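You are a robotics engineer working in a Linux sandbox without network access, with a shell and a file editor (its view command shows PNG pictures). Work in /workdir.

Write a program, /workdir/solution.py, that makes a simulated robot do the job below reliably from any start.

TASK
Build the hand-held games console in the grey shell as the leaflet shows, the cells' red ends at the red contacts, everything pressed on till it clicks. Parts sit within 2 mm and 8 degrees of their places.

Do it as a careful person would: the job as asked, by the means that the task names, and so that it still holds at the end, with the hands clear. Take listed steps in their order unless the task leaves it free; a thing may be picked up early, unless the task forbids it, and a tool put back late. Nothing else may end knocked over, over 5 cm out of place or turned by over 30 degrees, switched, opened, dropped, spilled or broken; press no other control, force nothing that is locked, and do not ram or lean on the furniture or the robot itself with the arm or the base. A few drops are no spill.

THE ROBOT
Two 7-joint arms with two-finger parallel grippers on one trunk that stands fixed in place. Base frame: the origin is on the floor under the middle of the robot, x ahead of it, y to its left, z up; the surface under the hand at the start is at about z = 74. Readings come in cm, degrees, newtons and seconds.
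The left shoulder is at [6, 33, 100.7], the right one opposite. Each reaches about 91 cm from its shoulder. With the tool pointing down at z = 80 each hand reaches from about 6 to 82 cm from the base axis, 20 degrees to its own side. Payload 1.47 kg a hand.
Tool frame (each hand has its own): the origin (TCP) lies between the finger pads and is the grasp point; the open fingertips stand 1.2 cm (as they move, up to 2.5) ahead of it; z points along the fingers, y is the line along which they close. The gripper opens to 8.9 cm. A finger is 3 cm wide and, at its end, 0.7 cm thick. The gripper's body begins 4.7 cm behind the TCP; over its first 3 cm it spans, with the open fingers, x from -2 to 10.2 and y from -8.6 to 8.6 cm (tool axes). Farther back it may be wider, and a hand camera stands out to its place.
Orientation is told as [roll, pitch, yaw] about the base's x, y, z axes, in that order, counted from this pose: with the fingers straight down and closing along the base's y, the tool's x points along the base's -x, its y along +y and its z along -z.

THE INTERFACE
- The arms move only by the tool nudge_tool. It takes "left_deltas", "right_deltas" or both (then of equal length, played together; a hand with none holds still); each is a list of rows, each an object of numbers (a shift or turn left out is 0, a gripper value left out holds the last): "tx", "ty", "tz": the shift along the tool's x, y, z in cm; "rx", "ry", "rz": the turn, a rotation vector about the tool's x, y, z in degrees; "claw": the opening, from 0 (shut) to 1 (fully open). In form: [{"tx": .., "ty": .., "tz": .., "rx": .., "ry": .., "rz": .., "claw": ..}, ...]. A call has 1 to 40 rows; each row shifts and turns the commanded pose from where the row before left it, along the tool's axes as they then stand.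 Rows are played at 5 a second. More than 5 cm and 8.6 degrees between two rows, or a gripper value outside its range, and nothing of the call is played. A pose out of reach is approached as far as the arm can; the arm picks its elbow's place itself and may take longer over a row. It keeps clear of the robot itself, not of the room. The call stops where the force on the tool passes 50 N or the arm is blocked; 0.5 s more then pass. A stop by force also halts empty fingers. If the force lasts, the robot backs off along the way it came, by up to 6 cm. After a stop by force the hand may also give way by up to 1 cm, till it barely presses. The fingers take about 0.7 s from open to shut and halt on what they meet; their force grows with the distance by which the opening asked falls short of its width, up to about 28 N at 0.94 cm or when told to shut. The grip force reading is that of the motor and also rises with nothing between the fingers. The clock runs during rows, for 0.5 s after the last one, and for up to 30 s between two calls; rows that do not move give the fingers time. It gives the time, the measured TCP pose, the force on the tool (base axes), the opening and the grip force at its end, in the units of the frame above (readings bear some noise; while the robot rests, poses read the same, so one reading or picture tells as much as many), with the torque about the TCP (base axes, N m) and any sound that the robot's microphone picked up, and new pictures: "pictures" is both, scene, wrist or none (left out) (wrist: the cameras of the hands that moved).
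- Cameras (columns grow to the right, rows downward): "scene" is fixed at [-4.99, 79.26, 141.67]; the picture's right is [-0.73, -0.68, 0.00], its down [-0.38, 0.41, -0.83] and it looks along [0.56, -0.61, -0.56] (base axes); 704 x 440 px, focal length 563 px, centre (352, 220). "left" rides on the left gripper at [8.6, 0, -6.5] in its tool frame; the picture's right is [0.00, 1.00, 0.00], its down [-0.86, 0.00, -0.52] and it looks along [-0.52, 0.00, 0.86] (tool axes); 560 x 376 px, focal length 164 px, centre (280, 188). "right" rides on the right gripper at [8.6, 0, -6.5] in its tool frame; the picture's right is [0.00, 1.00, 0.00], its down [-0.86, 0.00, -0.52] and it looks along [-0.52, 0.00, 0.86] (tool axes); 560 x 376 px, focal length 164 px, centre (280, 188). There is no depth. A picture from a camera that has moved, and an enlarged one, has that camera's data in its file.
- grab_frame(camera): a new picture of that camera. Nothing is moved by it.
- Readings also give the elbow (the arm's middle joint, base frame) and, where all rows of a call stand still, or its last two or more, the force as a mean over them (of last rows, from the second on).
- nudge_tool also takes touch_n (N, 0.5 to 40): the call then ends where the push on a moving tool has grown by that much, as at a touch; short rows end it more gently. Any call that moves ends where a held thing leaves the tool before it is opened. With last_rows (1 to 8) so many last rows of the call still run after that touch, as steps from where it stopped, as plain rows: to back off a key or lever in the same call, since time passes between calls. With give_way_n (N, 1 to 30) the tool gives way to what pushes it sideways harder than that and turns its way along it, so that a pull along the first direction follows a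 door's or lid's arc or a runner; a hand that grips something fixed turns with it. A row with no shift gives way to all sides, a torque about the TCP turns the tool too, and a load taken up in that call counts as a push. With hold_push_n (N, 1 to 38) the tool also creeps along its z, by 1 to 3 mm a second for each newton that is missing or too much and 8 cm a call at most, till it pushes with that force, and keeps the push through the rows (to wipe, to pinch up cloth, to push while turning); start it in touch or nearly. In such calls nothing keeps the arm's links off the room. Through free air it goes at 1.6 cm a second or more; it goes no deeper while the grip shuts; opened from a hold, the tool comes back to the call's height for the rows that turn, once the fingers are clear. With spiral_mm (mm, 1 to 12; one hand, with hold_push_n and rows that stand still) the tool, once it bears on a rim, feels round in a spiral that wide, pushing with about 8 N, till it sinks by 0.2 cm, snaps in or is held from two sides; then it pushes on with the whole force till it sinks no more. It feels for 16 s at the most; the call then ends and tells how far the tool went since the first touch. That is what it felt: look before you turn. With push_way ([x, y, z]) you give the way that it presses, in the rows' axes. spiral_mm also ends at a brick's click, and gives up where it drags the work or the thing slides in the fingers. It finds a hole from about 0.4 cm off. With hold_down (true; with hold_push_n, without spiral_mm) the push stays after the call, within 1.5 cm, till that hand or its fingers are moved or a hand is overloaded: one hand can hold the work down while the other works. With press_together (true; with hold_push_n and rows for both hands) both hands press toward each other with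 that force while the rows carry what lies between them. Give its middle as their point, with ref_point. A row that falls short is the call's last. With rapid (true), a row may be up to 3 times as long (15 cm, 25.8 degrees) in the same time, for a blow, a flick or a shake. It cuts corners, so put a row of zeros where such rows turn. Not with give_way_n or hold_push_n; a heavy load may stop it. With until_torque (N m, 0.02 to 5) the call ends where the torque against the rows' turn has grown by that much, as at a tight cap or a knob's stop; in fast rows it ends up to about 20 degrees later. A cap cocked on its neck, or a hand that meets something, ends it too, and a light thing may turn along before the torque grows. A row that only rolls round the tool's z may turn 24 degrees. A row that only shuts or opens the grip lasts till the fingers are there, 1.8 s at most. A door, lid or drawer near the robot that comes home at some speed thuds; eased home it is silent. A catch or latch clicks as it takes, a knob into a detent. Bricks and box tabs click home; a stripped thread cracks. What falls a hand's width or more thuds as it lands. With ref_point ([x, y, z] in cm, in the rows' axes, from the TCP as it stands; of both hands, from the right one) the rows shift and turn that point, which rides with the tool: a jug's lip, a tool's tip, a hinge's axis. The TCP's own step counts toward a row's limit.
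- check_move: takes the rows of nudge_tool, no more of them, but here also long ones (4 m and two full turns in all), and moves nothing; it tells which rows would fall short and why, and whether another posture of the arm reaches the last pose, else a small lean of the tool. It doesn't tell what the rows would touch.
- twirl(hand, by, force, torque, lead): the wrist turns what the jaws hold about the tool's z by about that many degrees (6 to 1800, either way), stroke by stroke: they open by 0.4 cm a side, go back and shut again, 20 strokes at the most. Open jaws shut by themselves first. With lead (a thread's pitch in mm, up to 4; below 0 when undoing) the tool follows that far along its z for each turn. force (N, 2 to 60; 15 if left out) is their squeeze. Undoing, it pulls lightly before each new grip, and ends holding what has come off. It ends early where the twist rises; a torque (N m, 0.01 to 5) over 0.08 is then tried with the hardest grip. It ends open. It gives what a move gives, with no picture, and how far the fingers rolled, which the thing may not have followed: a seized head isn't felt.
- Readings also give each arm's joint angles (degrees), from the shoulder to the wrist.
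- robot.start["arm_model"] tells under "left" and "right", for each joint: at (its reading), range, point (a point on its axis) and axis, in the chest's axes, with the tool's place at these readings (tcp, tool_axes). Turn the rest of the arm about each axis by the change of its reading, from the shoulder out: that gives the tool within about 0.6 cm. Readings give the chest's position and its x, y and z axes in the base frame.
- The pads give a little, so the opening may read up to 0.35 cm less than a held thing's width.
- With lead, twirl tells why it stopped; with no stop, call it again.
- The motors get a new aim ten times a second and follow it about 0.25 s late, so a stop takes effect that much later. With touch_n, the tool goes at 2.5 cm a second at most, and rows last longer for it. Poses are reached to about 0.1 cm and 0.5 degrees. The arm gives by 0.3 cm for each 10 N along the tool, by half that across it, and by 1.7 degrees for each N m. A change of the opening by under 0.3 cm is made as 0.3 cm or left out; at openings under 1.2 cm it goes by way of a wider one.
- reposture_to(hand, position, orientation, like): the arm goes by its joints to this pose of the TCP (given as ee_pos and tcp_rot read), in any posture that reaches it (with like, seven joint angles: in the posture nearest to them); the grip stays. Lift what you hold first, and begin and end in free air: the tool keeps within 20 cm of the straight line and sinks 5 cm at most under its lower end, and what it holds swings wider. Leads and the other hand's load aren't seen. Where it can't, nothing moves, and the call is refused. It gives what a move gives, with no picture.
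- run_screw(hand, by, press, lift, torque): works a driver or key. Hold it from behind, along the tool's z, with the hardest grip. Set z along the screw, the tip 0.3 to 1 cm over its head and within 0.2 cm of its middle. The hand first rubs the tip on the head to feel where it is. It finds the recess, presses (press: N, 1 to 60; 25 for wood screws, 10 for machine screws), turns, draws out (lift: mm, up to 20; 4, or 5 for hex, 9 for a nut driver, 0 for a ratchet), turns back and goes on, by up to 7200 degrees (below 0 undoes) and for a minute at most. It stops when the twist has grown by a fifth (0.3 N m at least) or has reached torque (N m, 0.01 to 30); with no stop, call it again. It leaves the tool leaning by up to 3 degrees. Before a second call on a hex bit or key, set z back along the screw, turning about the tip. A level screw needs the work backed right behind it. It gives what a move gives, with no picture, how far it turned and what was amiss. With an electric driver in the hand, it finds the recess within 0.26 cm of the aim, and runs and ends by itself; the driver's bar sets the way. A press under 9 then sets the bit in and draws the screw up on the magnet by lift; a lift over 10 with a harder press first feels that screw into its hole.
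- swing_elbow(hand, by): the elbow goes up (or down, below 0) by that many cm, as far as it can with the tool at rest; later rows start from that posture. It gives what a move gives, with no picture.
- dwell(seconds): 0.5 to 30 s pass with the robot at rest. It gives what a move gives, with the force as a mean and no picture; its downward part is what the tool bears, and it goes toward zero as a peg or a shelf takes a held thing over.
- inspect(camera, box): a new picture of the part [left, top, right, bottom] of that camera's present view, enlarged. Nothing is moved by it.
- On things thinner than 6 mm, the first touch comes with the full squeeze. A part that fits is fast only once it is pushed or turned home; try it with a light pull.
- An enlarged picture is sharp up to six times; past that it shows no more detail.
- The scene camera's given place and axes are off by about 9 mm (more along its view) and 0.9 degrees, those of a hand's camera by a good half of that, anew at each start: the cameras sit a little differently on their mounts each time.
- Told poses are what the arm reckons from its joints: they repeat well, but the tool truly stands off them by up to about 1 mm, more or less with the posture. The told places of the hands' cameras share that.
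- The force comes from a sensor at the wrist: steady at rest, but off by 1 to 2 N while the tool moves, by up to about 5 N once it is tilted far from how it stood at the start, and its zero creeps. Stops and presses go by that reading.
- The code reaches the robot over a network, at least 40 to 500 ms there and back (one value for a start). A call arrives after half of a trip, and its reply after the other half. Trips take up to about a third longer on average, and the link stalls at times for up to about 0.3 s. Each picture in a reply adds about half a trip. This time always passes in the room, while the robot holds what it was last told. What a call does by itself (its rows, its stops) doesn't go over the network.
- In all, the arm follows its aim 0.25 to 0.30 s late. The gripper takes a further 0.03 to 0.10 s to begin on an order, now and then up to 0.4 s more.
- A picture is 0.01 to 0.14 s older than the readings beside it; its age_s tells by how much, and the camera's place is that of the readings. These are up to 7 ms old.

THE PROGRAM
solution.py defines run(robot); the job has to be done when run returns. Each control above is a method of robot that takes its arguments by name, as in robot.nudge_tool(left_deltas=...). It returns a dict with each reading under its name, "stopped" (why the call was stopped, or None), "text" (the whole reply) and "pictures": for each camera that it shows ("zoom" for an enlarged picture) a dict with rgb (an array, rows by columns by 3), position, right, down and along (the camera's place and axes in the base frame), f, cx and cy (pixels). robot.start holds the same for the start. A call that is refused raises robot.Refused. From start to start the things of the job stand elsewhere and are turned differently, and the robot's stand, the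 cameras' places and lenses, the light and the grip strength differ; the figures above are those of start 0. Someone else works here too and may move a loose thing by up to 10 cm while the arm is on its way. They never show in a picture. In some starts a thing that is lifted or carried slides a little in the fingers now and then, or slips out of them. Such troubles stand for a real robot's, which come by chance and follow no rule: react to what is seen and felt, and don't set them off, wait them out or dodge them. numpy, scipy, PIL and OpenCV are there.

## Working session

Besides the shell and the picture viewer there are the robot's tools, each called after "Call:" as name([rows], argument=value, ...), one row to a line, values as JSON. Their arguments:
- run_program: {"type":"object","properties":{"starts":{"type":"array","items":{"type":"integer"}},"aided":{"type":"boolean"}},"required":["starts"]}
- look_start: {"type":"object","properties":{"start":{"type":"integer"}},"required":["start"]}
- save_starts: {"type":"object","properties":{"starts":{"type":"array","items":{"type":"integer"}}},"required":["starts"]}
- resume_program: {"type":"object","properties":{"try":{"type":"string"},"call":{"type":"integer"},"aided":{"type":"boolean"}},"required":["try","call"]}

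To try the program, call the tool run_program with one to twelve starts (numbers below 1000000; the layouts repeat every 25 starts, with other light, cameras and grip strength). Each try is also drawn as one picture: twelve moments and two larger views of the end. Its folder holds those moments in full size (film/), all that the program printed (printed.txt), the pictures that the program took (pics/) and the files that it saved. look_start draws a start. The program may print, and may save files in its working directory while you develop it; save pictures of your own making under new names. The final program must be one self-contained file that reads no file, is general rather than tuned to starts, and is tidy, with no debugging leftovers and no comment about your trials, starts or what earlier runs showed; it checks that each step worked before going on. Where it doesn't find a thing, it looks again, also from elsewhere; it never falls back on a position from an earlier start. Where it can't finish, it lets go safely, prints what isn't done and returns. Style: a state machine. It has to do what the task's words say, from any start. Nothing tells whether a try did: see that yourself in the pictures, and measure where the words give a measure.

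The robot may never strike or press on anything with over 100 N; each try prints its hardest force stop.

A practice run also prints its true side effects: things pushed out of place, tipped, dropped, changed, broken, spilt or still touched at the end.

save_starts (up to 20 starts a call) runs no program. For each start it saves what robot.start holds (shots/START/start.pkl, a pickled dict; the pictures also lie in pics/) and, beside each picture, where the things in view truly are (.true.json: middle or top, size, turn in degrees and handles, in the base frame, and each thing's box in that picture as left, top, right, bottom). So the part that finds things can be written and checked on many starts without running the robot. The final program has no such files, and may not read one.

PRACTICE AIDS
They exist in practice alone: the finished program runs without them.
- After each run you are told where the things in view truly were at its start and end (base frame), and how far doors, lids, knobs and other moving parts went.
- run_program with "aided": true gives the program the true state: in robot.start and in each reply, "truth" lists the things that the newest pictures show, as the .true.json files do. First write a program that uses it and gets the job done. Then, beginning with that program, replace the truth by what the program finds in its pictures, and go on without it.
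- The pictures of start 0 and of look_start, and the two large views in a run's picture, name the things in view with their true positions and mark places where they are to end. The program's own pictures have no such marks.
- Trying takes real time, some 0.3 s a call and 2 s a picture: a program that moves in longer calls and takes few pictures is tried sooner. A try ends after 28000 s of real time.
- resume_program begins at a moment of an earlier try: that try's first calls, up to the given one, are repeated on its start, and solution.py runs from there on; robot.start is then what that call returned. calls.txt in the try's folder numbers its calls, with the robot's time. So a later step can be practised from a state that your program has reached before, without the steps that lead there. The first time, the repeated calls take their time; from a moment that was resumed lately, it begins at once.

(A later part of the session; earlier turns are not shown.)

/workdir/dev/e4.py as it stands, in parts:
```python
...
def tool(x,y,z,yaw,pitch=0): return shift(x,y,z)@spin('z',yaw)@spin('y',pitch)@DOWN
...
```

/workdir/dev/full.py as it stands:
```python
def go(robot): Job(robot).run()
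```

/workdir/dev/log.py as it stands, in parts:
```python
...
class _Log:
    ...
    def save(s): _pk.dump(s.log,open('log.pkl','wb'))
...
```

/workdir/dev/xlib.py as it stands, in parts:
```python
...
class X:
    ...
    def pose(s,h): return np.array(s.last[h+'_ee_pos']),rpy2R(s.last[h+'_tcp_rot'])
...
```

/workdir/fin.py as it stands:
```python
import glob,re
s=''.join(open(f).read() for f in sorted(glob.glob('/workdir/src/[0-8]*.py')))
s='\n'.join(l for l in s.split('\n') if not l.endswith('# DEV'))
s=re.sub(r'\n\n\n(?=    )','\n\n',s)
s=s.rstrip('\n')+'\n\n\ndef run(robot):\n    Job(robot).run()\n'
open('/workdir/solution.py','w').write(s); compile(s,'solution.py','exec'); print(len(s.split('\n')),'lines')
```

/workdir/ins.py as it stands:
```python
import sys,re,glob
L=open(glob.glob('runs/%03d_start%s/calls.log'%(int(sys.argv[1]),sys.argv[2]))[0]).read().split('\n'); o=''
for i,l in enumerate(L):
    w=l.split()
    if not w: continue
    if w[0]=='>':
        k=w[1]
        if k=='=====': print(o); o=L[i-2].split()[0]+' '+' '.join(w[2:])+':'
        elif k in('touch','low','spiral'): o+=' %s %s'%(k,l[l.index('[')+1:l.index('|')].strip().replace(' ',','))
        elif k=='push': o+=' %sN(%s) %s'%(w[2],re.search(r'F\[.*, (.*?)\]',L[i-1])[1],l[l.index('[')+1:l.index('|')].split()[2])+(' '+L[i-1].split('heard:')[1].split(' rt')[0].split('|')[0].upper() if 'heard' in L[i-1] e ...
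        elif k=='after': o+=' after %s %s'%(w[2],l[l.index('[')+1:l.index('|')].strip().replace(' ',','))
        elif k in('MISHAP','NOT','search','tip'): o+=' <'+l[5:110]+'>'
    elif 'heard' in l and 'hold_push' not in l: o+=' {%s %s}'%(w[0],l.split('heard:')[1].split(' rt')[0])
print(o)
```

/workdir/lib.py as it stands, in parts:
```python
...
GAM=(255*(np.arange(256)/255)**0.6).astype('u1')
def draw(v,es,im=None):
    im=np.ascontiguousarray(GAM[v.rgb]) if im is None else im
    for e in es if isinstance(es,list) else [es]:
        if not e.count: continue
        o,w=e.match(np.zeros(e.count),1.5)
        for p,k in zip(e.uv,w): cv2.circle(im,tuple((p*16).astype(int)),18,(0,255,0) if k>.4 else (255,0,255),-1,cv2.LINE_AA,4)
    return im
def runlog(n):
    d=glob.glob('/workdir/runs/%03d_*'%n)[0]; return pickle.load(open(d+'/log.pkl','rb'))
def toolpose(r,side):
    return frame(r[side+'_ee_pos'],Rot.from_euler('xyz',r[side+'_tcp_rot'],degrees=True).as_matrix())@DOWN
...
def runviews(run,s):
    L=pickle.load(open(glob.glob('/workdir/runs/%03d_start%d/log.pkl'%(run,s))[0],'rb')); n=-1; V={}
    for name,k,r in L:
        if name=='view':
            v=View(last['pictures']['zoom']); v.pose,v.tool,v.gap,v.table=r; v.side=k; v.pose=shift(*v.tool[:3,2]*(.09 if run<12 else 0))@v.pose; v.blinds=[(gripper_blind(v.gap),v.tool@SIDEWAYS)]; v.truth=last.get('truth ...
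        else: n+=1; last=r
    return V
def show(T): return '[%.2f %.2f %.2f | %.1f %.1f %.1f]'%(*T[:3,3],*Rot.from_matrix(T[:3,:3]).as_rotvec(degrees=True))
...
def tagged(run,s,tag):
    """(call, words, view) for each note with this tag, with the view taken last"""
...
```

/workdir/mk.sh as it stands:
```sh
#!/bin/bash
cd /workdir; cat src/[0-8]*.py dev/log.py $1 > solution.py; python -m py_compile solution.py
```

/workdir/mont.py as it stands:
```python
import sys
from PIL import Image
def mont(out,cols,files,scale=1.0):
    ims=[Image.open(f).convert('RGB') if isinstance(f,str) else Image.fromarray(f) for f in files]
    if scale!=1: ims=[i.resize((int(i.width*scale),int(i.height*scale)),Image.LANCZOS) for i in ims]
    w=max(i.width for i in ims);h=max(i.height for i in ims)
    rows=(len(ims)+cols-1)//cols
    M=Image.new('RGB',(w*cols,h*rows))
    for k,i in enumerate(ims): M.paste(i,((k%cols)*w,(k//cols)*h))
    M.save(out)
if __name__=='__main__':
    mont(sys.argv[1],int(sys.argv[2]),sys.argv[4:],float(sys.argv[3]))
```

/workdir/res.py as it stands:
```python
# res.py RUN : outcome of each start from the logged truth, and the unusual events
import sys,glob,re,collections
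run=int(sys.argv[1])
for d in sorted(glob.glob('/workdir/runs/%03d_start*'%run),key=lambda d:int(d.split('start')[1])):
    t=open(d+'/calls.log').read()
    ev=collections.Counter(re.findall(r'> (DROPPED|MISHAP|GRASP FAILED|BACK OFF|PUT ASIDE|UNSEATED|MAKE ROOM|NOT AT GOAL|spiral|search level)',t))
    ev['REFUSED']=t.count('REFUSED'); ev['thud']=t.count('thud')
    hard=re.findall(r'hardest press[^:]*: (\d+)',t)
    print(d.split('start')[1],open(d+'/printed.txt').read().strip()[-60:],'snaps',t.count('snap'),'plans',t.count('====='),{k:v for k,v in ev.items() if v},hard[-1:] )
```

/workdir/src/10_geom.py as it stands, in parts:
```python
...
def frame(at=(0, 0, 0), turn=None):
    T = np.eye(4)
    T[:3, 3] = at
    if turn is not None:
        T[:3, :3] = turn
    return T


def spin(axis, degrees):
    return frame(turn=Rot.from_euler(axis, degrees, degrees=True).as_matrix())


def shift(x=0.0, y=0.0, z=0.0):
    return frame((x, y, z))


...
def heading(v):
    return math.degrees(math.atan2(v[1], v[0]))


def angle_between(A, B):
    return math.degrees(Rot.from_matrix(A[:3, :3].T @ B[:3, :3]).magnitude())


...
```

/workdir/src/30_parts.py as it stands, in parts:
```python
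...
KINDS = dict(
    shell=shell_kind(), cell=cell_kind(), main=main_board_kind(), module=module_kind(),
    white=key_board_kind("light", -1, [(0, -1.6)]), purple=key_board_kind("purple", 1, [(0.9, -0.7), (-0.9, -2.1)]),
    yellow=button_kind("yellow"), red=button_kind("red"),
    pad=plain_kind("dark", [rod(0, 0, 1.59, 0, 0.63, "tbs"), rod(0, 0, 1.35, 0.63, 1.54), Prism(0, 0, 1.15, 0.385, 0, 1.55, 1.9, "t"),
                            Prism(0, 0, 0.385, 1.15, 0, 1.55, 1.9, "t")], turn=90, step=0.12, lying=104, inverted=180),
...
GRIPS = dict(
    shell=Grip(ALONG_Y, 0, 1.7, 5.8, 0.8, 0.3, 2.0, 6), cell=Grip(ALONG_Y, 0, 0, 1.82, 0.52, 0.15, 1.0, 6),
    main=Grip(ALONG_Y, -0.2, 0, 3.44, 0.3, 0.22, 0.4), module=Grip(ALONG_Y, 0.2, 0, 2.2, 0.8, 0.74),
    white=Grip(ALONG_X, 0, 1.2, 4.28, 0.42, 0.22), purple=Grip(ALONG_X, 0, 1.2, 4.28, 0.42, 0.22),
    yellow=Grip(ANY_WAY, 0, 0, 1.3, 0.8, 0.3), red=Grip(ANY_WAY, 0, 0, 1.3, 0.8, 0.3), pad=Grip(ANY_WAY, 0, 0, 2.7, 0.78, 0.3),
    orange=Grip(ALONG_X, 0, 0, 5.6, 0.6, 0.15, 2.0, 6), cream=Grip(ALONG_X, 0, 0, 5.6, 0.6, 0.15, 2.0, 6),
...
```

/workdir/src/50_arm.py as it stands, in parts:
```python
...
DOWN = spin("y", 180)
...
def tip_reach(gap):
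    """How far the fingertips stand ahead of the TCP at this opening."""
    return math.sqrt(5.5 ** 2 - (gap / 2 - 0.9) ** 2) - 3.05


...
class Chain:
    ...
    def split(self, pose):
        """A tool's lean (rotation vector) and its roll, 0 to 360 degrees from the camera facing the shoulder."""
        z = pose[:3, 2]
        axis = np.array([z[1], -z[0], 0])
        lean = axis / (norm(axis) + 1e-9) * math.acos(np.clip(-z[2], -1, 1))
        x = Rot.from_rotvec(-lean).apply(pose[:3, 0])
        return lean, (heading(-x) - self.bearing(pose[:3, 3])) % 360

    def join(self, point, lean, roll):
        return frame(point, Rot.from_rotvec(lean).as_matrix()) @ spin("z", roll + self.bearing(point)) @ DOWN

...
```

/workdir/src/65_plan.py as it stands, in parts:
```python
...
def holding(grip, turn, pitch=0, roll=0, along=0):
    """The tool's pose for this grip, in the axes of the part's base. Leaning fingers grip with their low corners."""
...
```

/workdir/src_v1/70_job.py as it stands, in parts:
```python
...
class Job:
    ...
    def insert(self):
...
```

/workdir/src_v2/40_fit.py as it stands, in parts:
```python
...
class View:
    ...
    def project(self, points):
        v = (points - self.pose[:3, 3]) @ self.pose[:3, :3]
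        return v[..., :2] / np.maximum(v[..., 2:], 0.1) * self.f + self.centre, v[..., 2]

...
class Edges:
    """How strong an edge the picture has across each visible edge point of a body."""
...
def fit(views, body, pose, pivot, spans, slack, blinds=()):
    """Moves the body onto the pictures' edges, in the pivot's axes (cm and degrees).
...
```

View /workdir/runs/019_start61/film.png

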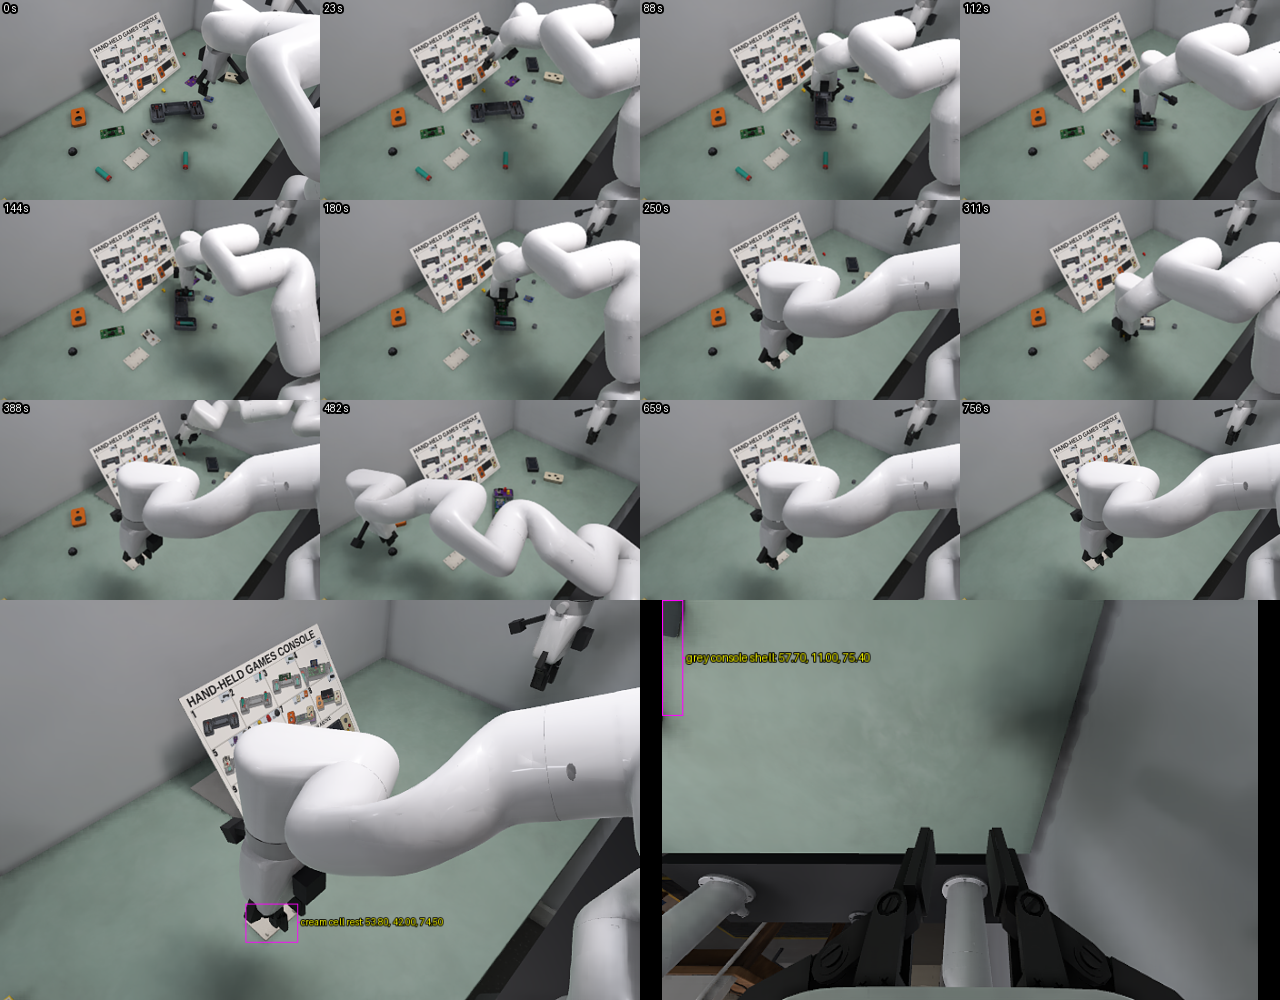

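```bash
cd /workdir; grep -B9 -A1 "GRASP FAILED" runs/019_start56/calls.log | cut -c1-230; for s in 59 60 32; do python ins.py 19 $s | grep spiral | cut -c1-330; done; grep -B2 "PUT ASIDE" runs/019_start{34,60}/calls.log | grep -h "held\|shell" | cut -c1-200
```

```text
#121 t199.2 nudge  l n1 [39.69, 4.29, 83.24] [0.2, -0.2, -90.2] F[0.0, -0.2, 0.0] g4.04/0 J3 3 J7 131  rt7.9
#122 t203.0 repos  l n0 [41.97, 48.01, 96.99] [-0.2, 0.0, -180.0] F[0.0, 0.1, 0.0] g4.04/0 J3 -1 J7 -22  rt5.8
#123 t206.2 repos  r n0 [77.98, 3.98, 82.44] [0.2, 28.0, -151.2] F[-0.5, 0.3, 0.9] g8.88/0 J3 -11 J7 -8  rt4.3
#124 t207.2 nudge  r n2 [78.03, 4.0, 80.94] [-0.3, 27.9, -151.0] F[-0.5, 0.4, 1.1] g5.08/0 J3 -10 J7 -9  rt1.2
#125 t207.2 inspe {'camera': 'right'} rt1.4
   > relocate module [('u', 0.85, 0.69), ('u', 0.72, 0.54), ('u', 0.85, 0.69)] [-0.19 -0.05 0.00 | -0.0 0.0 -0.0]
#126 t209.2 nudge  r n4 [77.73, 3.79, 79.25] [0.1, 28.3, -151.1] F[-0.6, 0.0, 0.6] g5.08/0 J3 -10 J7 -10  rt4.1
#127 t211.0 nudge {'touch_n': 6} r n6 [77.87, 3.87, 76.9] [0.2, 28.2, -150.9] F[-0.3, 0.3, 0.7] g5.08/0 J3 -9 J7 -9  rt2.3
#128 t212.2 nudge  r n1 [77.89, 3.82, 76.95] [0.2, 27.8, -150.9] F[-0.8, 0.4, 2.7] g0.00/21 J3 -9 J7 -9  rt3.4
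   > GRASP FAILED 0.0 [0.09 0.03 -0.11 | -0.1 -0.2 -0.2]
#129 t213.4 nudge  r n1 [77.88, 3.74, 76.84] [-0.1, 27.7, -151.2] F[-0.4, 0.0, 0.5] g5.08/0 J3 -9 J7 -9  rt1.4
#322 cream grip cover seat left 0.6: touch -0.09,-0.03,0.53 6N(5.1) 0.52 spiral -0.00,-0.00,0.53
#151 white key board seat left 0.8: touch 0.01,-0.04,0.55 6N(5.6) 0.51 spiral -0.01,0.13,0.16 14N(12.6) 0.16 2N(1.2) 0.18 after 0.58 -0.01,-0.15,0.00
#307 direction pad seat left 0.6: touch -0.07,-0.02,0.52 6N(5.0) 0.53 spiral 0.14,-0.03,0.14 14N(13.0) 0.13 24N(24.8) 0.03  SNAP 2N(1.5) 0.07
#272 direction pad seat left 1.8: touch 0.01,0.05,0.49 6N(6.3) 0.50 spiral -0.11,-0.06,0.11 14N(15.6) 0.10 24N(23.7) -0.02  SNAP 2N(2.1) 0.00
runs/019_start34/calls.log-   > held screen 0.79 434 [-0.26 0.02 -0.01 | 0.0 0.4 0.3]
runs/019_start60/calls.log-   > held pad 0.47 202 [-0.07 -0.00 -0.00 | -0.0 0.1 1.0]
```

```bash
cd /workdir; cp -r src src_v3; python fin.py && cp solution.py fallback_v3.py; ./mk.sh dev/full.py
```

```text
1743 lines
```

Call:
run_program(starts=[12,13,14,15])

```text
start 12: the program ran to its end; ended at 702 s after 420 calls; force stops 0; side effects: none; picture: runs/020_start12/film.png
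truly, at the start (base frame, cm): grey console shell middle [61.8, 8.0, 75.4], turned -90.0 degrees; green main board middle [71.6, 22.3, 74.4], turned 100.0 degrees; white key board middle [57.5, 26.9, 75.3], turned 92.0 degrees; purple key board middle [30.1, -6.4, 75.3], turned 142.0 degrees; teal lithium cell middle [61.8, 42.2, 74.9], turned 73.0 degrees; teal lithium cell middle [47.8, 48.1, 74.9], turned -160.0 degrees; blue computer module middle [54.1, -17.8, 74.7], turned -52.0 degrees; black direction pad middle [74.3, 11.9, 74.9], turned -124.0 degrees; red button middle [58.9, -11.0, 74.7], turned 149.0 degrees; yellow button middle [50.7, 2.7, 74.7], turned 0.0 degrees; orange grip cover middle [48.5, 17.3, 75.0], turned 57.0 degrees; cream grip cover middle [67.9, -26.4, 75.0], turned 172.0 degrees; black screen cover middle [73.4, 1.5, 75.0], turned 108.0 degrees; grey thumb cap middle [65.5, 29.5, 74.8], turned 32.0 degrees; grey thumb cap middle [41.3, 0.5, 74.8], turned 53.0 degrees; cream cell rest middle [53.8, 37.0, 74.5], turned -90.0 degrees
truly, at the end (base frame, cm): grey console shell middle [37.2, 7.9, 75.4], turned 3.0 degrees; green main board middle [37.1, 9.5, 76.7], turned 3.0 degrees; white key board middle [28.8, 7.5, 77.6], turned 2.0 degrees; purple key board middle [45.7, 8.2, 77.6], turned 3.0 degrees; teal lithium cell middle [28.8, 7.5, 75.2], turned 3.0 degrees; teal lithium cell middle [45.7, 8.2, 75.2], turned 3.0 degrees; blue computer module middle [37.1, 9.5, 77.2], turned 3.0 degrees; black direction pad middle [28.8, 5.9, 77.7], turned -178.0 degrees; red button middle [46.6, 7.6, 77.7], turned 76.0 degrees; yellow button middle [44.9, 6.1, 77.7], turned 132.0 degrees; orange grip cover middle [28.7, 7.5, 77.3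], turned 3.0 degrees; cream grip cover middle [45.7, 8.2, 77.3], turned 3.0 degrees; black screen cover middle [37.2, 9.6, 77.3], turned -177.0 degrees; grey thumb cap middle [28.7, 9.7, 79.1], turned -10.0 degrees; grey thumb cap middle [45.6, 10.4, 79.1], turned 85.0 degrees; cream cell rest middle [53.8, 37.0, 74.5], turned -90.0 degrees
The console is built.

start 13: the program ran to its end; ended at 706 s after 441 calls; force stops 0; side effects: none; picture: runs/020_start13/film.png
truly, at the start (base frame, cm): grey console shell middle [61.1, 7.7, 75.4], turned 0.0 degrees; green main board middle [62.9, 20.6, 74.4], turned -89.0 degrees; white key board middle [52.3, 20.5, 75.3], turned 87.0 degrees; purple key board middle [53.7, -30.4, 75.3], turned -77.0 degrees; teal lithium cell middle [53.3, 31.8, 75.3], turned -82.0 degrees; teal lithium cell middle [30.2, 25.1, 74.9], turned 90.0 degrees; blue computer module middle [43.9, 24.6, 74.7], turned 161.0 degrees; black direction pad middle [63.8, 35.1, 74.9], turned -45.0 degrees; red button middle [62.1, -33.9, 74.7], turned -90.0 degrees; yellow button middle [51.1, -6.1, 74.7], turned -158.0 degrees; orange grip cover middle [84.3, 44.7, 75.0], turned 114.0 degrees; cream grip cover middle [72.8, -17.3, 75.0], turned -99.0 degrees; black screen cover middle [70.7, -5.7, 75.0], turned -101.0 degrees; grey thumb cap middle [57.8, -3.2, 74.8], turned 91.0 degrees; grey thumb cap middle [59.0, -8.3, 74.8], turned 168.0 degrees; cream cell rest middle [53.7, 29.6, 74.5], turned -82.0 degrees
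truly, at the end (base frame, cm): grey console shell middle [42.4, 3.6, 75.4], turned 1.0 degrees; green main board middle [42.3, 5.3, 76.7], turned 1.0 degrees; white key board middle [34.0, 3.4, 77.6], turned 1.0 degrees; purple key board middle [50.9, 3.8, 77.6], turned 1.0 degrees; teal lithium cell middle [50.9, 3.8, 75.2], turned 2.0 degrees; teal lithium cell middle [33.9, 3.4, 75.2], turned 1.0 degrees; blue computer module middle [42.3, 5.3, 77.2], turned 1.0 degrees; black direction pad middle [34.0, 1.8, 77.7], turned -89.0 degrees; red button middle [51.8, 3.1, 77.7], turned 108.0 degrees; yellow button middle [50.0, 1.7, 77.7], turned -32.0 degrees; orange grip cover middle [33.9, 3.4, 77.3], turned 1.0 degrees; cream grip cover middle [50.9, 3.8, 77.3], turned 1.0 degrees; black screen cover middle [42.4, 5.3, 77.3], turned 1.0 degrees; grey thumb cap middle [33.9, 5.6, 79.1], turned 107.0 degrees; grey thumb cap middle [50.8, 6.0, 79.1], turned -176.0 degrees; cream cell rest middle [53.7, 29.6, 74.5], turned -82.0 degrees
The console is built.

start 14: the program ran to its end; ended at 602 s after 368 calls; force stops 0; side effects: none; picture: runs/020_start14/film.png
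truly, at the start (base frame, cm): grey console shell middle [61.8, 12.6, 75.4], turned -92.0 degrees; green main board middle [51.8, 21.0, 74.4], turned -85.0 degrees; white key board middle [40.5, 22.9, 75.3], turned -116.0 degrees; purple key board middle [72.3, -19.6, 75.3], turned 66.0 degrees; teal lithium cell middle [42.0, 42.6, 74.9], turned 62.0 degrees; teal lithium cell middle [51.9, 37.0, 75.3], turned -106.0 degrees; blue computer module middle [51.5, 9.5, 74.7], turned -137.0 degrees; black direction pad middle [72.4, 24.8, 74.9], turned -135.0 degrees; red button middle [52.9, 0.9, 74.7], turned -15.0 degrees; yellow button middle [45.8, 11.0, 74.7], turned -66.0 degrees; orange grip cover middle [72.4, 54.8, 75.0], turned 107.0 degrees; cream grip cover middle [45.1, -8.7, 75.0], turned -95.0 degrees; black screen cover middle [67.5, -7.0, 75.0], turned 55.0 degrees; grey thumb cap middle [52.5, 31.1, 74.8], turned 28.0 degrees; grey thumb cap middle [71.2, 7.1, 74.8], turned 43.0 degrees; cream cell rest middle [52.5, 39.1, 74.5], turned -106.0 degrees
truly, at the end (base frame, cm): grey console shell middle [34.3, 4.8, 75.4], turned -100.0 degrees; green main board middle [36.0, 4.4, 76.7], turned -100.0 degrees; white key board middle [35.8, 13.2, 77.6], turned -100.0 degrees; purple key board middle [32.8, -3.6, 77.6], turned -100.0 degrees; teal lithium cell middle [32.9, -3.6, 75.2], turned -101.0 degrees; teal lithium cell middle [35.8, 13.1, 75.2], turned -99.0 degrees; blue computer module middle [36.0, 4.4, 77.2], turned -100.0 degrees; black direction pad middle [34.2, 13.4, 77.7], turned 170.0 degrees; red button middle [32.0, -4.3, 77.7], turned 92.0 degrees; yellow button middle [30.9, -2.3, 77.7], turned -112.0 degrees; orange grip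 cover middle [35.8, 13.1, 77.3], turned -100.0 degrees; cream grip cover middle [32.9, -3.6, 77.3], turned -100.0 degrees; black screen cover middle [36.0, 4.5, 77.3], turned 80.0 degrees; grey thumb cap middle [38.0, 12.8, 79.1], turned -57.0 degrees; grey thumb cap middle [35.0, -3.9, 79.1], turned 18.0 degrees; cream cell rest middle [52.5, 39.2, 74.5], turned -106.0 degrees
The console is built.

start 15: the program ran to its end; ended at 849 s after 483 calls; force stops 0; side effects: none; picture: runs/020_start15/film.png
truly, at the start (base frame, cm): grey console shell middle [64.7, 13.1, 75.4], turned -87.0 degrees; green main board middle [82.1, 34.6, 74.4], turned -50.0 degrees; white key board middle [66.3, 47.3, 75.3], turned 127.0 degrees; purple key board middle [52.8, 6.4, 75.3], turned 55.0 degrees; teal lithium cell middle [63.7, 36.3, 75.3], turned -124.0 degrees; teal lithium cell middle [44.0, 37.4, 74.9], turned 147.0 degrees; blue computer module middle [39.1, 0.6, 74.7], turned 3.0 degrees; black direction pad middle [73.9, 12.7, 74.9], turned -151.0 degrees; red button middle [74.1, 5.3, 74.7], turned -33.0 degrees; yellow button middle [47.5, -12.7, 74.7], turned 145.0 degrees; orange grip cover middle [76.2, 50.7, 75.0], turned 169.0 degrees; cream grip cover middle [53.6, -4.6, 75.0], turned -9.0 degrees; black screen cover middle [68.8, -15.3, 75.0], turned -77.0 degrees; grey thumb cap middle [53.0, 36.2, 74.8], turned -14.0 degrees; grey thumb cap middle [46.9, 15.2, 74.8], turned -17.0 degrees; cream cell rest middle [62.4, 34.5, 74.5], turned -124.0 degrees
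truly, at the end (base frame, cm): grey console shell middle [30.0, 4.0, 75.4], turned -92.0 degrees; green main board middle [31.7, 3.9, 76.7], turned -92.0 degrees; white key board middle [30.4, 12.5, 77.6], turned -92.0 degrees; purple key board middle [29.6, -4.5, 77.6], turned -92.0 degrees; teal lithium cell middle [30.4, 12.5, 75.2], turned -93.0 degrees; teal lithium cell middle [29.6, -4.5, 75.2], turned -92.0 degrees; blue computer module middle [31.7, 3.9, 77.2], turned -92.0 degrees; black direction pad middle [28.8, 12.5, 77.7], turned 178.0 degrees; red button middle [28.9, -5.4, 77.7], turned -40.0 degrees; yellow button middle [27.6, -3.5, 77.7], turned 119.0 degrees; orange grip cover middle [30.4, 12.5, 77.3], turned -92.0 degrees; cream grip cover middle [29.6, -4.5, 77.3], turned -92.0 degrees; black screen cover middle [31.7, 3.9, 77.3], turned -93.0 degrees; grey thumb cap middle [31.8, -4.6, 79.1], turned -77.0 degrees; grey thumb cap middle [32.6, 12.4, 79.1], turned -35.0 degrees; cream cell rest middle [62.4, 34.5, 74.5], turned -124.0 degrees
The console is built.
```

```bash
cd /workdir; python res.py 20; python - <<'E'
from lib import *
from PIL import Image
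im=np.array(Image.open('runs/020_start15/film.png').convert('RGB'))[600:]
ims=[]
for s in (12,13,14,15):
    V=runviews(20,s); ims.append(cv2.resize(GAM[V[max(V)].rgb],(320,215),interpolation=cv2.INTER_AREA))
Image.fromarray(np.vstack([im,np.hstack(ims)])).save('v/a.png')
E
```

```text
12 The console is built. snaps 11 plans 21 {'spiral': 1, 'PUT ASIDE': 1} []
13 The console is built. snaps 11 plans 21 {'spiral': 2, 'DROPPED': 1, 'search level': 1, 'PUT ASIDE': 1} []
14 The console is built. snaps 11 plans 17 {} []
15 The console is built. snaps 11 plans 24 {'spiral': 4, 'BACK OFF': 4, 'PUT ASIDE': 2} []
```

View /workdir/v/a.png

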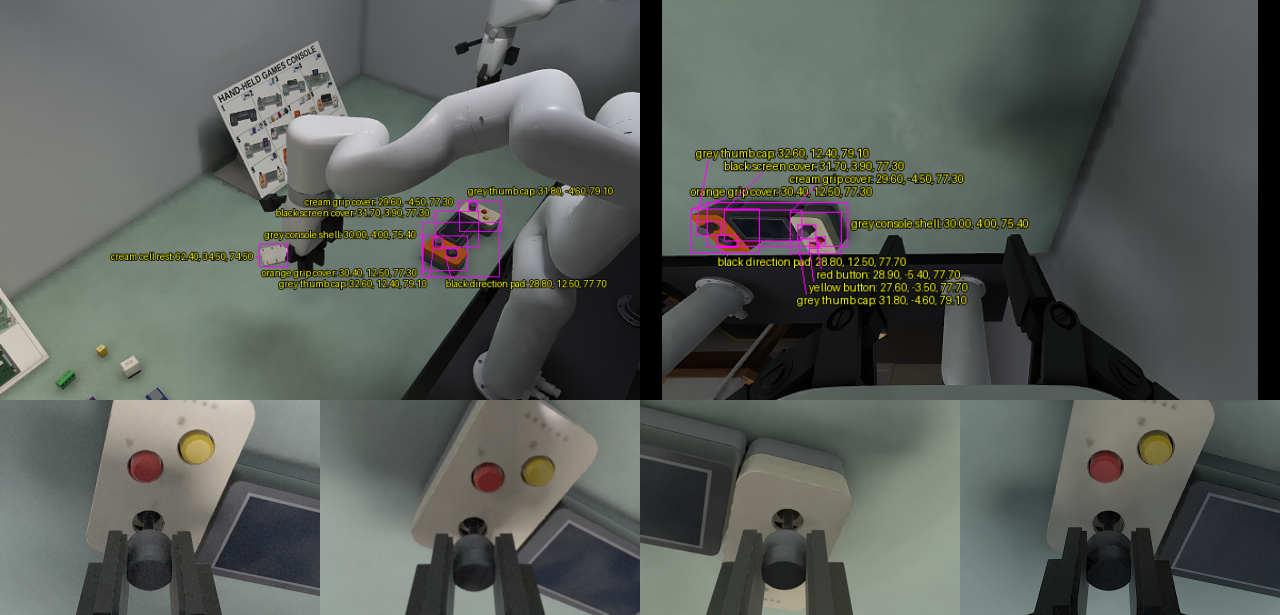

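View /workdir/start0/pics/000_scene.png

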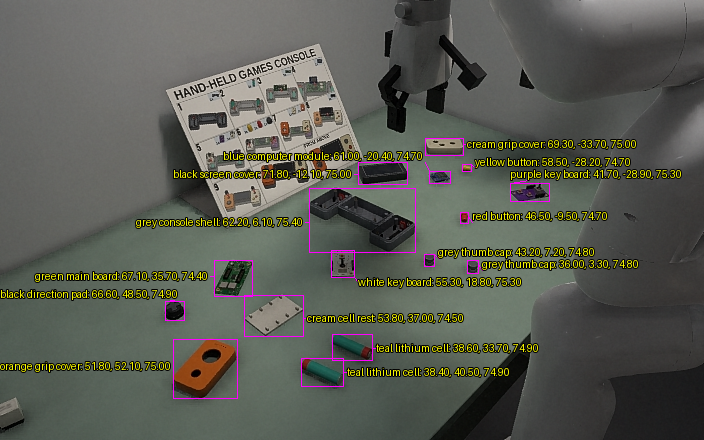

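```bash
cd /workdir; for s in 15 13 12; do python ins.py 20 $s | grep spiral | cut -c1-330; done; grep calibrated runs/020_start15/calls.log; grep -E "> (held|shell |PUT|DROP|BACK|spiral|touch|=====)" runs/020_start15/calls.log | grep -B6 -A1 "BACK" | cut -c1-100 | head -60
```

```text
> direction pad seat left 1.6: touch 0.02,0.04,0.55 6N(6.9) 0.55 spiral 0.18,0.16,0.55 touch -0.03,0.01,0.54 6N(4.4) 0.52 spiral 0.16,0.19,0.51
#308 direction pad seat left 0.5: touch -0.08,0.09,0.59 6N(4.3) 0.54 spiral 0.10,-0.02,0.54 touch 0.01,-0.04,0.54 6N(4.6) 0.53 spiral 0.16,-0.09,0.52
#126 white key board seat left 1.0: touch -0.00,-0.01,0.52 6N(6.1) 0.43 spiral 0.03,-0.13,0.17 14N(12.7) 0.16 2N(0.9) 0.18 after 0.7 -0.13,-0.05,0.00
#279 direction pad seat left 0.7: touch 0.02,0.01,0.53 6N(6.0) 0.53 spiral 0.12,0.01,0.13 14N(13.8) 0.12 24N(23.8) 0.03  SNAP 2N(3.0) 0.03
#249 direction pad seat left 1.9: touch 0.09,-0.02,0.51 6N(4.8) 0.48 spiral 0.15,-0.13,0.08 14N(13.6) 0.07 24N(24.1) -0.04  SNAP 2N(1.1) -0.01
   > calibrated right 0.71 [0.32 -0.33 0.32 | -0.0 0.1 0.3]
   > calibrated left 0.86 [0.17 0.34 -1.12 | 0.0 0.0 -0.4]
   > held pad 0.5 202 [-0.05 -0.00 0.00 | -0.0 0.1 -0.9]
   > shell 0.6 1044 [0.09 -0.08 -0.00 | 0.0 0.0 0.3]
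   > held pad 0.47 202 [0.00 -0.00 -0.00 | -0.0 0.1 0.0]
   > shell 0.58 915 [-0.03 0.03 -0.00 | 0.0 0.0 -0.0]
   > touch [0.02 0.04 0.55 | 0.0 -0.1 0.3]
   > spiral [0.18 0.16 0.55 | 0.1 0.2 -1.1]
   > BACK OFF
   > held pad 0.49 200 [-0.01 -0.00 0.00 | -0.0 0.2 0.1]
   > shell 0.61 1008 [-0.10 0.15 -0.00 | 0.0 -0.0 -1.0]
   > held pad 0.51 202 [0.01 0.00 -0.00 | 0.0 -0.0 -0.2]
   > shell 0.58 921 [0.02 0.01 0.00 | 0.0 -0.0 -0.0]
   > touch [-0.03 0.01 0.54 | 0.1 0.4 0.0]
   > spiral [0.16 0.19 0.51 | -0.0 0.1 -0.4]
   > BACK OFF
   > PUT ASIDE [40.00 16.00 74.00 | 0.0 0.0 0.0]
--
   > held pad 0.49 208 [-0.04 -0.01 0.00 | -0.0 0.2 0.4]
   > shell 0.63 738 [-0.15 0.09 0.00 | 0.0 -0.0 -0.5]
   > held pad 0.52 208 [-0.00 0.00 -0.00 | 0.0 0.1 0.0]
   > shell 0.63 597 [0.00 0.02 -0.00 | -0.0 -0.0 0.1]
   > touch [-0.08 0.09 0.59 | 0.3 0.0 0.0]
   > spiral [0.10 -0.02 0.54 | 0.1 0.3 -0.3]
   > BACK OFF
   > held pad 0.49 206 [-0.00 -0.01 0.00 | -0.0 0.0 -0.0]
   > shell 0.65 727 [-0.02 0.10 0.00 | 0.0 -0.0 -0.4]
   > held pad 0.52 206 [0.00 -0.00 -0.00 | -0.0 0.1 -0.4]
   > shell 0.63 600 [-0.02 -0.00 0.00 | 0.0 -0.0 -0.1]
   > touch [0.01 -0.04 0.54 | -0.2 -0.2 0.1]
   > spiral [0.16 -0.09 0.52 | 0.2 -0.1 -0.6]
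   > BACK OFF
   > PUT ASIDE [40.00 12.00 74.00 | 0.0 0.0 0.0]
```

```bash
cd /workdir; grep -h spiral_mm runs/020_start15/calls.log | cut -c130-420; cat > t.py <<'E'
from lib import *
import re
for d in sorted(glob.glob('runs/01[279]_*')+glob.glob('runs/02*')):
    try: S=pickle.load(open(d+'/states.pkl','rb'))
    except: continue
    L=pickle.load(open(d+'/log.pkl','rb')); L=[x for x in L if x[0]!='view']
    n=0; title=''
    for l in open(d+'/calls.log'):
        w=l.split()
        if l[0]=='#' and '+' not in w[0]: n=int(w[0][1:])
        if l.startswith('   > choose at'): st=S[int(w[3])]
        if l.startswith('   > ====='): title=' '.join(w[2:4]); side=w[-2]
        if l.startswith('   > touch'): n0=n; sp=False
        if l.startswith('   > spiral'): sp=True
        if l.startswith('   > push 14') and title=='direction pad':
            a,b=toolpose(L[n0][2],side),toolpose(L[n][2],side); dv=b[:3,3]-a[:3,3]; sh=st['things'][0][1]
            print(d[5:],side[0],'SP' if sp else '  ','tool',np.round((dv@a[:3,:3])[:2],2),'shell',np.round((dv@sh[:3,:3])[:2],2),'toolx in shell %.0f'%heading(sh[:3,:3].T@a[:3,0]))
E
python t.py
```

```text
0 J7 -109 the left tool went since the first touch: [0.14, 0.16, -0.01] rt38.7
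0 J7 -110 the left tool went since the first touch: [0.1, 0.21, 0.0] rt48.2
 2 J7 39 the left tool went since the first touch: [0.1, -0.04, -0.01] rt40.8
 4 J7 38 the left tool went since the first touch: [0.11, -0.04, -0.01] rt40.0
012_start0 l    tool [ 0.04 -0.04] shell [-0.04  0.04] toolx in shell 90
012_start4 l    tool [0.13 0.03] shell [0.03 0.13] toolx in shell 90
012_start6 l    tool [0.05 0.09] shell [0.09 0.05] toolx in shell 90
012_start9 l SP tool [ 0.05 -0.13] shell [ 0.13 -0.05] toolx in shell -91
017_start27 l    tool [0.2  0.13] shell [-0.12 -0.2 ] toolx in shell -88
017_start28 l SP tool [0.2  0.15] shell [0.15 0.2 ] toolx in shell 90
017_start29 l SP tool [0.1  0.02] shell [-0.02 -0.1 ] toolx in shell -90
017_start31 l    tool [0.12 0.08] shell [0.08 0.12] toolx in shell 90
017_start35 l    tool [ 0.1  -0.03] shell [-0.08  0.07] toolx in shell 120
017_start36 l SP tool [ 0.09 -0.05] shell [ 0.05 -0.08] toolx in shell -88
017_start51 l SP tool [ 0.18 -0.11] shell [-0.11  0.17] toolx in shell 90
019_start31 l    tool [0.12 0.06] shell [0.06 0.12] toolx in shell 91
019_start32 l SP tool [ 0.15 -0.06] shell [-0.13  0.1 ] toolx in shell 120
019_start34 l    tool [ 0.2  -0.07] shell [ 0.07 -0.2 ] toolx in shell -89
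019_start54 l    tool [ 0.13 -0.04] shell [ 0.04 -0.13] toolx in shell -91
019_start56 l    tool [0.14 0.1 ] shell [0.1  0.14] toolx in shell 91
019_start59 l    tool [ 0.13 -0.06] shell [ 0.06 -0.13] toolx in shell -89
019_start60 l SP tool [ 0.17 -0.23] shell [-0.27  0.11] toolx in shell 104
019_start61 l    tool [0.09 0.01] shell [0.01 0.09] toolx in shell 91
020_start12 l SP tool [ 0.1  -0.14] shell [ 0.08 -0.16] toolx in shell -119
020_start13 l SP tool [ 0.04 -0.11] shell [ 0.11 -0.04] toolx in shell -89
020_start14 l    tool [0.08 0.06] shell [0.06 0.08] toolx in shell 91
020_start15 l    tool [0.08 0.03] shell [0.05 0.07] toolx in shell 75
```

```bash
cd /workdir; cat > dev/bias.py <<'E'
import sys; sys.path.insert(0,'/workdir')
from lib import *
import collections
R=collections.defaultdict(list)
for d in sorted(sum([glob.glob('runs/%03d_*'%int(a)) for a in sys.argv[1:]],[])):
    try: S=pickle.load(open(d+'/states.pkl','rb'))
    except: continue
    L=pickle.load(open(d+'/log.pkl','rb')); L=[x for x in L if x[0]!='view']
    n=0; title=''; n0=None
    for l in open(d+'/calls.log'):
        w=l.split()
        if l[0]=='#' and '+' not in w[0]: n=int(w[0][1:])
        if l.startswith('   > choose at'): st=S[int(w[3])]
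        if l.startswith('   > ====='): title=' '.join(w[2:4]); side=w[-2]
        if l.startswith('   > touch'): n0=n; sp=False; e0=np.array([float(x) for x in l[l.index('[')+1:l.index('|')].split()])
        if l.startswith('   > spiral'): sp=True
        if l.startswith('   > push 2 ') and 'cell' not in title:
            e=np.array([float(x) for x in l[l.index('[')+1:l.index('|')].split()])
            a,b=toolpose(L[n0-1][2],side),toolpose(L[n][2],side); dv=b[:3,3]-a[:3,3]; sh=st['things'][0][1]
            R[title].append([*(dv@a[:3,:3])[:2],*(dv@sh[:3,:3])[:2],e[2],sp])
np.set_printoptions(precision=2)
for k,v in R.items():
    v=np.array(v); print('%-16s'%k,len(v),'tool',v[:,:2].mean(0),'sd',v[:,:2].std(0),'shell',v[:,2:4].mean(0),'z %.2f'%v[:,4].mean(),'spirals',int(v[:,5].sum()))
E
python dev/bias.py 17 19 20; cat > t.py <<'E'
from lib import *
ims=[]
for run,s in ((19,34),(20,15),(19,60)):
    n,w,v=[x for x in tagged(run,s,'held') if x[1][0]=='pad'][-1]
    k=KINDS['pad']; base=v.tool@inv(holding(GRIPS['pad'],0)); best=None
    piv=v.tool@shift(z=tip_reach(v.gap)-.6)
    f=max((fit([v],k.body,base@spin('z',a),piv,(.5,.15,0,0,3,8),(.5,.1,.01,0,.5,8)) for a in range(0,90,15)),key=lambda f:f.score)
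    c=v.project(f.pose[:3,3]+(0,0,1))[0].astype(int); im=draw(v,Edges(v,k.body,f.pose,.2)); print(f.score,show(inv(v.tool)@f.pose))
    a,b=max(c[1]-75,0),max(c[0]-75,0)
    ims+=[cv2.resize(x[a:a+150,b:b+150],None,fx=2.7,fy=2.7,interpolation=cv2.INTER_CUBIC) for x in ((255*(v.rgb/255)**.45).astype('u1'),im)]
mont('v/a.png',3,ims[::2]+ims[1::2],1)
E
python t.py
```

```text
main board       21 tool [ 0.03 -0.02] sd [0.04 0.06] shell [0.02 0.01] z 0.02 spirals 0
computer module  21 tool [ 0.04 -0.01] sd [0.08 0.07] shell [0.01 0.02] z 0.03 spirals 0
white key        21 tool [ 0.02 -0.  ] sd [0.07 0.07] shell [ 0.02 -0.01] z 0.04 spirals 2
purple key       20 tool [0.06 0.03] sd [0.06 0.07] shell [0.01 0.04] z 0.02 spirals 0
yellow button    20 tool [0.08 0.  ] sd [0.06 0.06] shell [0.03 0.  ] z 0.02 spirals 1
red button       20 tool [ 0.07 -0.02] sd [0.06 0.05] shell [0.02 0.03] z 0.01 spirals 0
direction pad    20 tool [ 0.06 -0.01] sd [0.07 0.09] shell [-0.01 -0.02] z 0.03 spirals 9
orange grip      20 tool [ 0.06 -0.03] sd [0.07 0.1 ] shell [-0.02  0.02] z -0.01 spirals 0
cream grip       20 tool [0.09 0.02] sd [0.08 0.1 ] shell [0.03 0.02] z 0.00 spirals 0
screen cover     20 tool [ 0.07 -0.01] sd [0.08 0.09] shell [0.01 0.03] z -0.06 spirals 0
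left thumb       20 tool [ 0.05 -0.04] sd [0.06 0.08] shell [-0.03  0.01] z 0.01 spirals 0
right thumb      20 tool [ 0.03 -0.03] sd [0.06 0.07] shell [0.01 0.01] z 0.01 spirals 0
0.6620832691340303 [-0.13 0.00 3.21 | -0.9 -179.7 0.1]
0.6250375152341785 [-0.04 -0.01 3.21 | -23.5 -178.2 0.1]
0.500249095417879 [-0.03 -0.00 3.21 | -110.1 -142.3 0.1]
```

View /workdir/v/a.png

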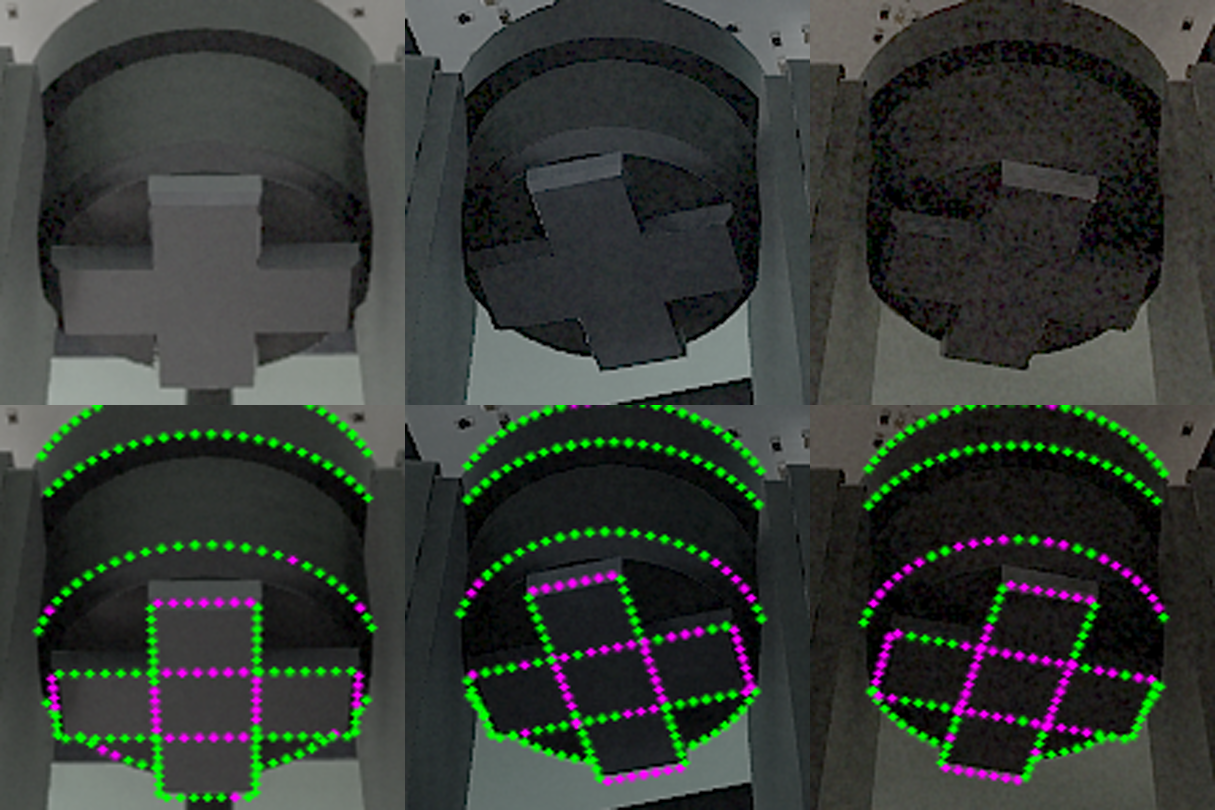

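```bash
cd /workdir; cat > t.py <<'E'
from lib import *
rows=[]
def rowT(r): return frame([r.get(k,0) for k in('tx','ty','tz')],Rot.from_rotvec([r.get(k,0) for k in('rx','ry','rz')],degrees=True).as_matrix())
for d in glob.glob('runs/02*')+glob.glob('runs/019*')[:3]:
    L=[x for x in pickle.load(open(d+'/log.pkl','rb')) if x[0]!='view']; cmd={}; meas={}; prev={}
    for name,k,r in L[1:]:
        if name=='reposture_to':
            s=k['hand']; cmd[s]=frame(k['position'],Rot.from_euler('xyz',k['orientation'],degrees=True).as_matrix())@DOWN; meas[s]=toolpose(r,s); prev[s]='rep'
            if r['stopped']: cmd[s]=None
        if name=='nudge_tool':
            s='left' if 'left_deltas' in k else 'right'; D=np.eye(4)
            for row in k[s+'_deltas']: D=D@rowT(row)
            m=toolpose(r,s)
            if cmd.get(s) is not None and not r['stopped'] and 'hold_push_n' not in k:
                a,b=cmd[s]@D,meas[s]@D
                if norm(D[:3,3])>.5: rows.append((prev[s],norm((m-a)[:2,3]),norm((m-b)[:2,3]),norm((cmd[s]-meas[s])[:2,3]),angle_between(m,a),angle_between(m,b),norm(D[:3,3])/len(k[s+'_deltas'])))
                cmd[s]=a
            else: cmd[s]=None
            meas[s]=m; prev[s]='nud'
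for p in ('rep','nud'):
    v=np.array([r[1:] for r in rows if r[0]==p]); print(p,len(v),'err vs persistent, vs measured, lag before, angles',np.median(v,0),np.percentile(v,90,0))
    w=v[v[:,5]<.4]; print('   slow',len(w),np.median(w,0),np.percentile(w,90,0))
E
python t.py
```

```text
rep 261 err vs persistent, vs measured, lag before, angles [0.04  0.058 0.047 0.251 0.273 0.694] [0.073 0.113 0.098 0.346 0.439 0.965]
   slow 99 [0.041 0.058 0.046 0.258 0.293 0.305] [0.068 0.105 0.099 0.333 0.45  0.318]
nud 754 err vs persistent, vs measured, lag before, angles [0.044 0.046 0.042 0.227 0.166 0.47 ] [0.078 0.09  0.076 0.349 0.424 0.988]
   slow 130 [0.043 0.049 0.04  0.244 0.302 0.281] [0.072 0.091 0.068 0.363 0.464 0.349]
```

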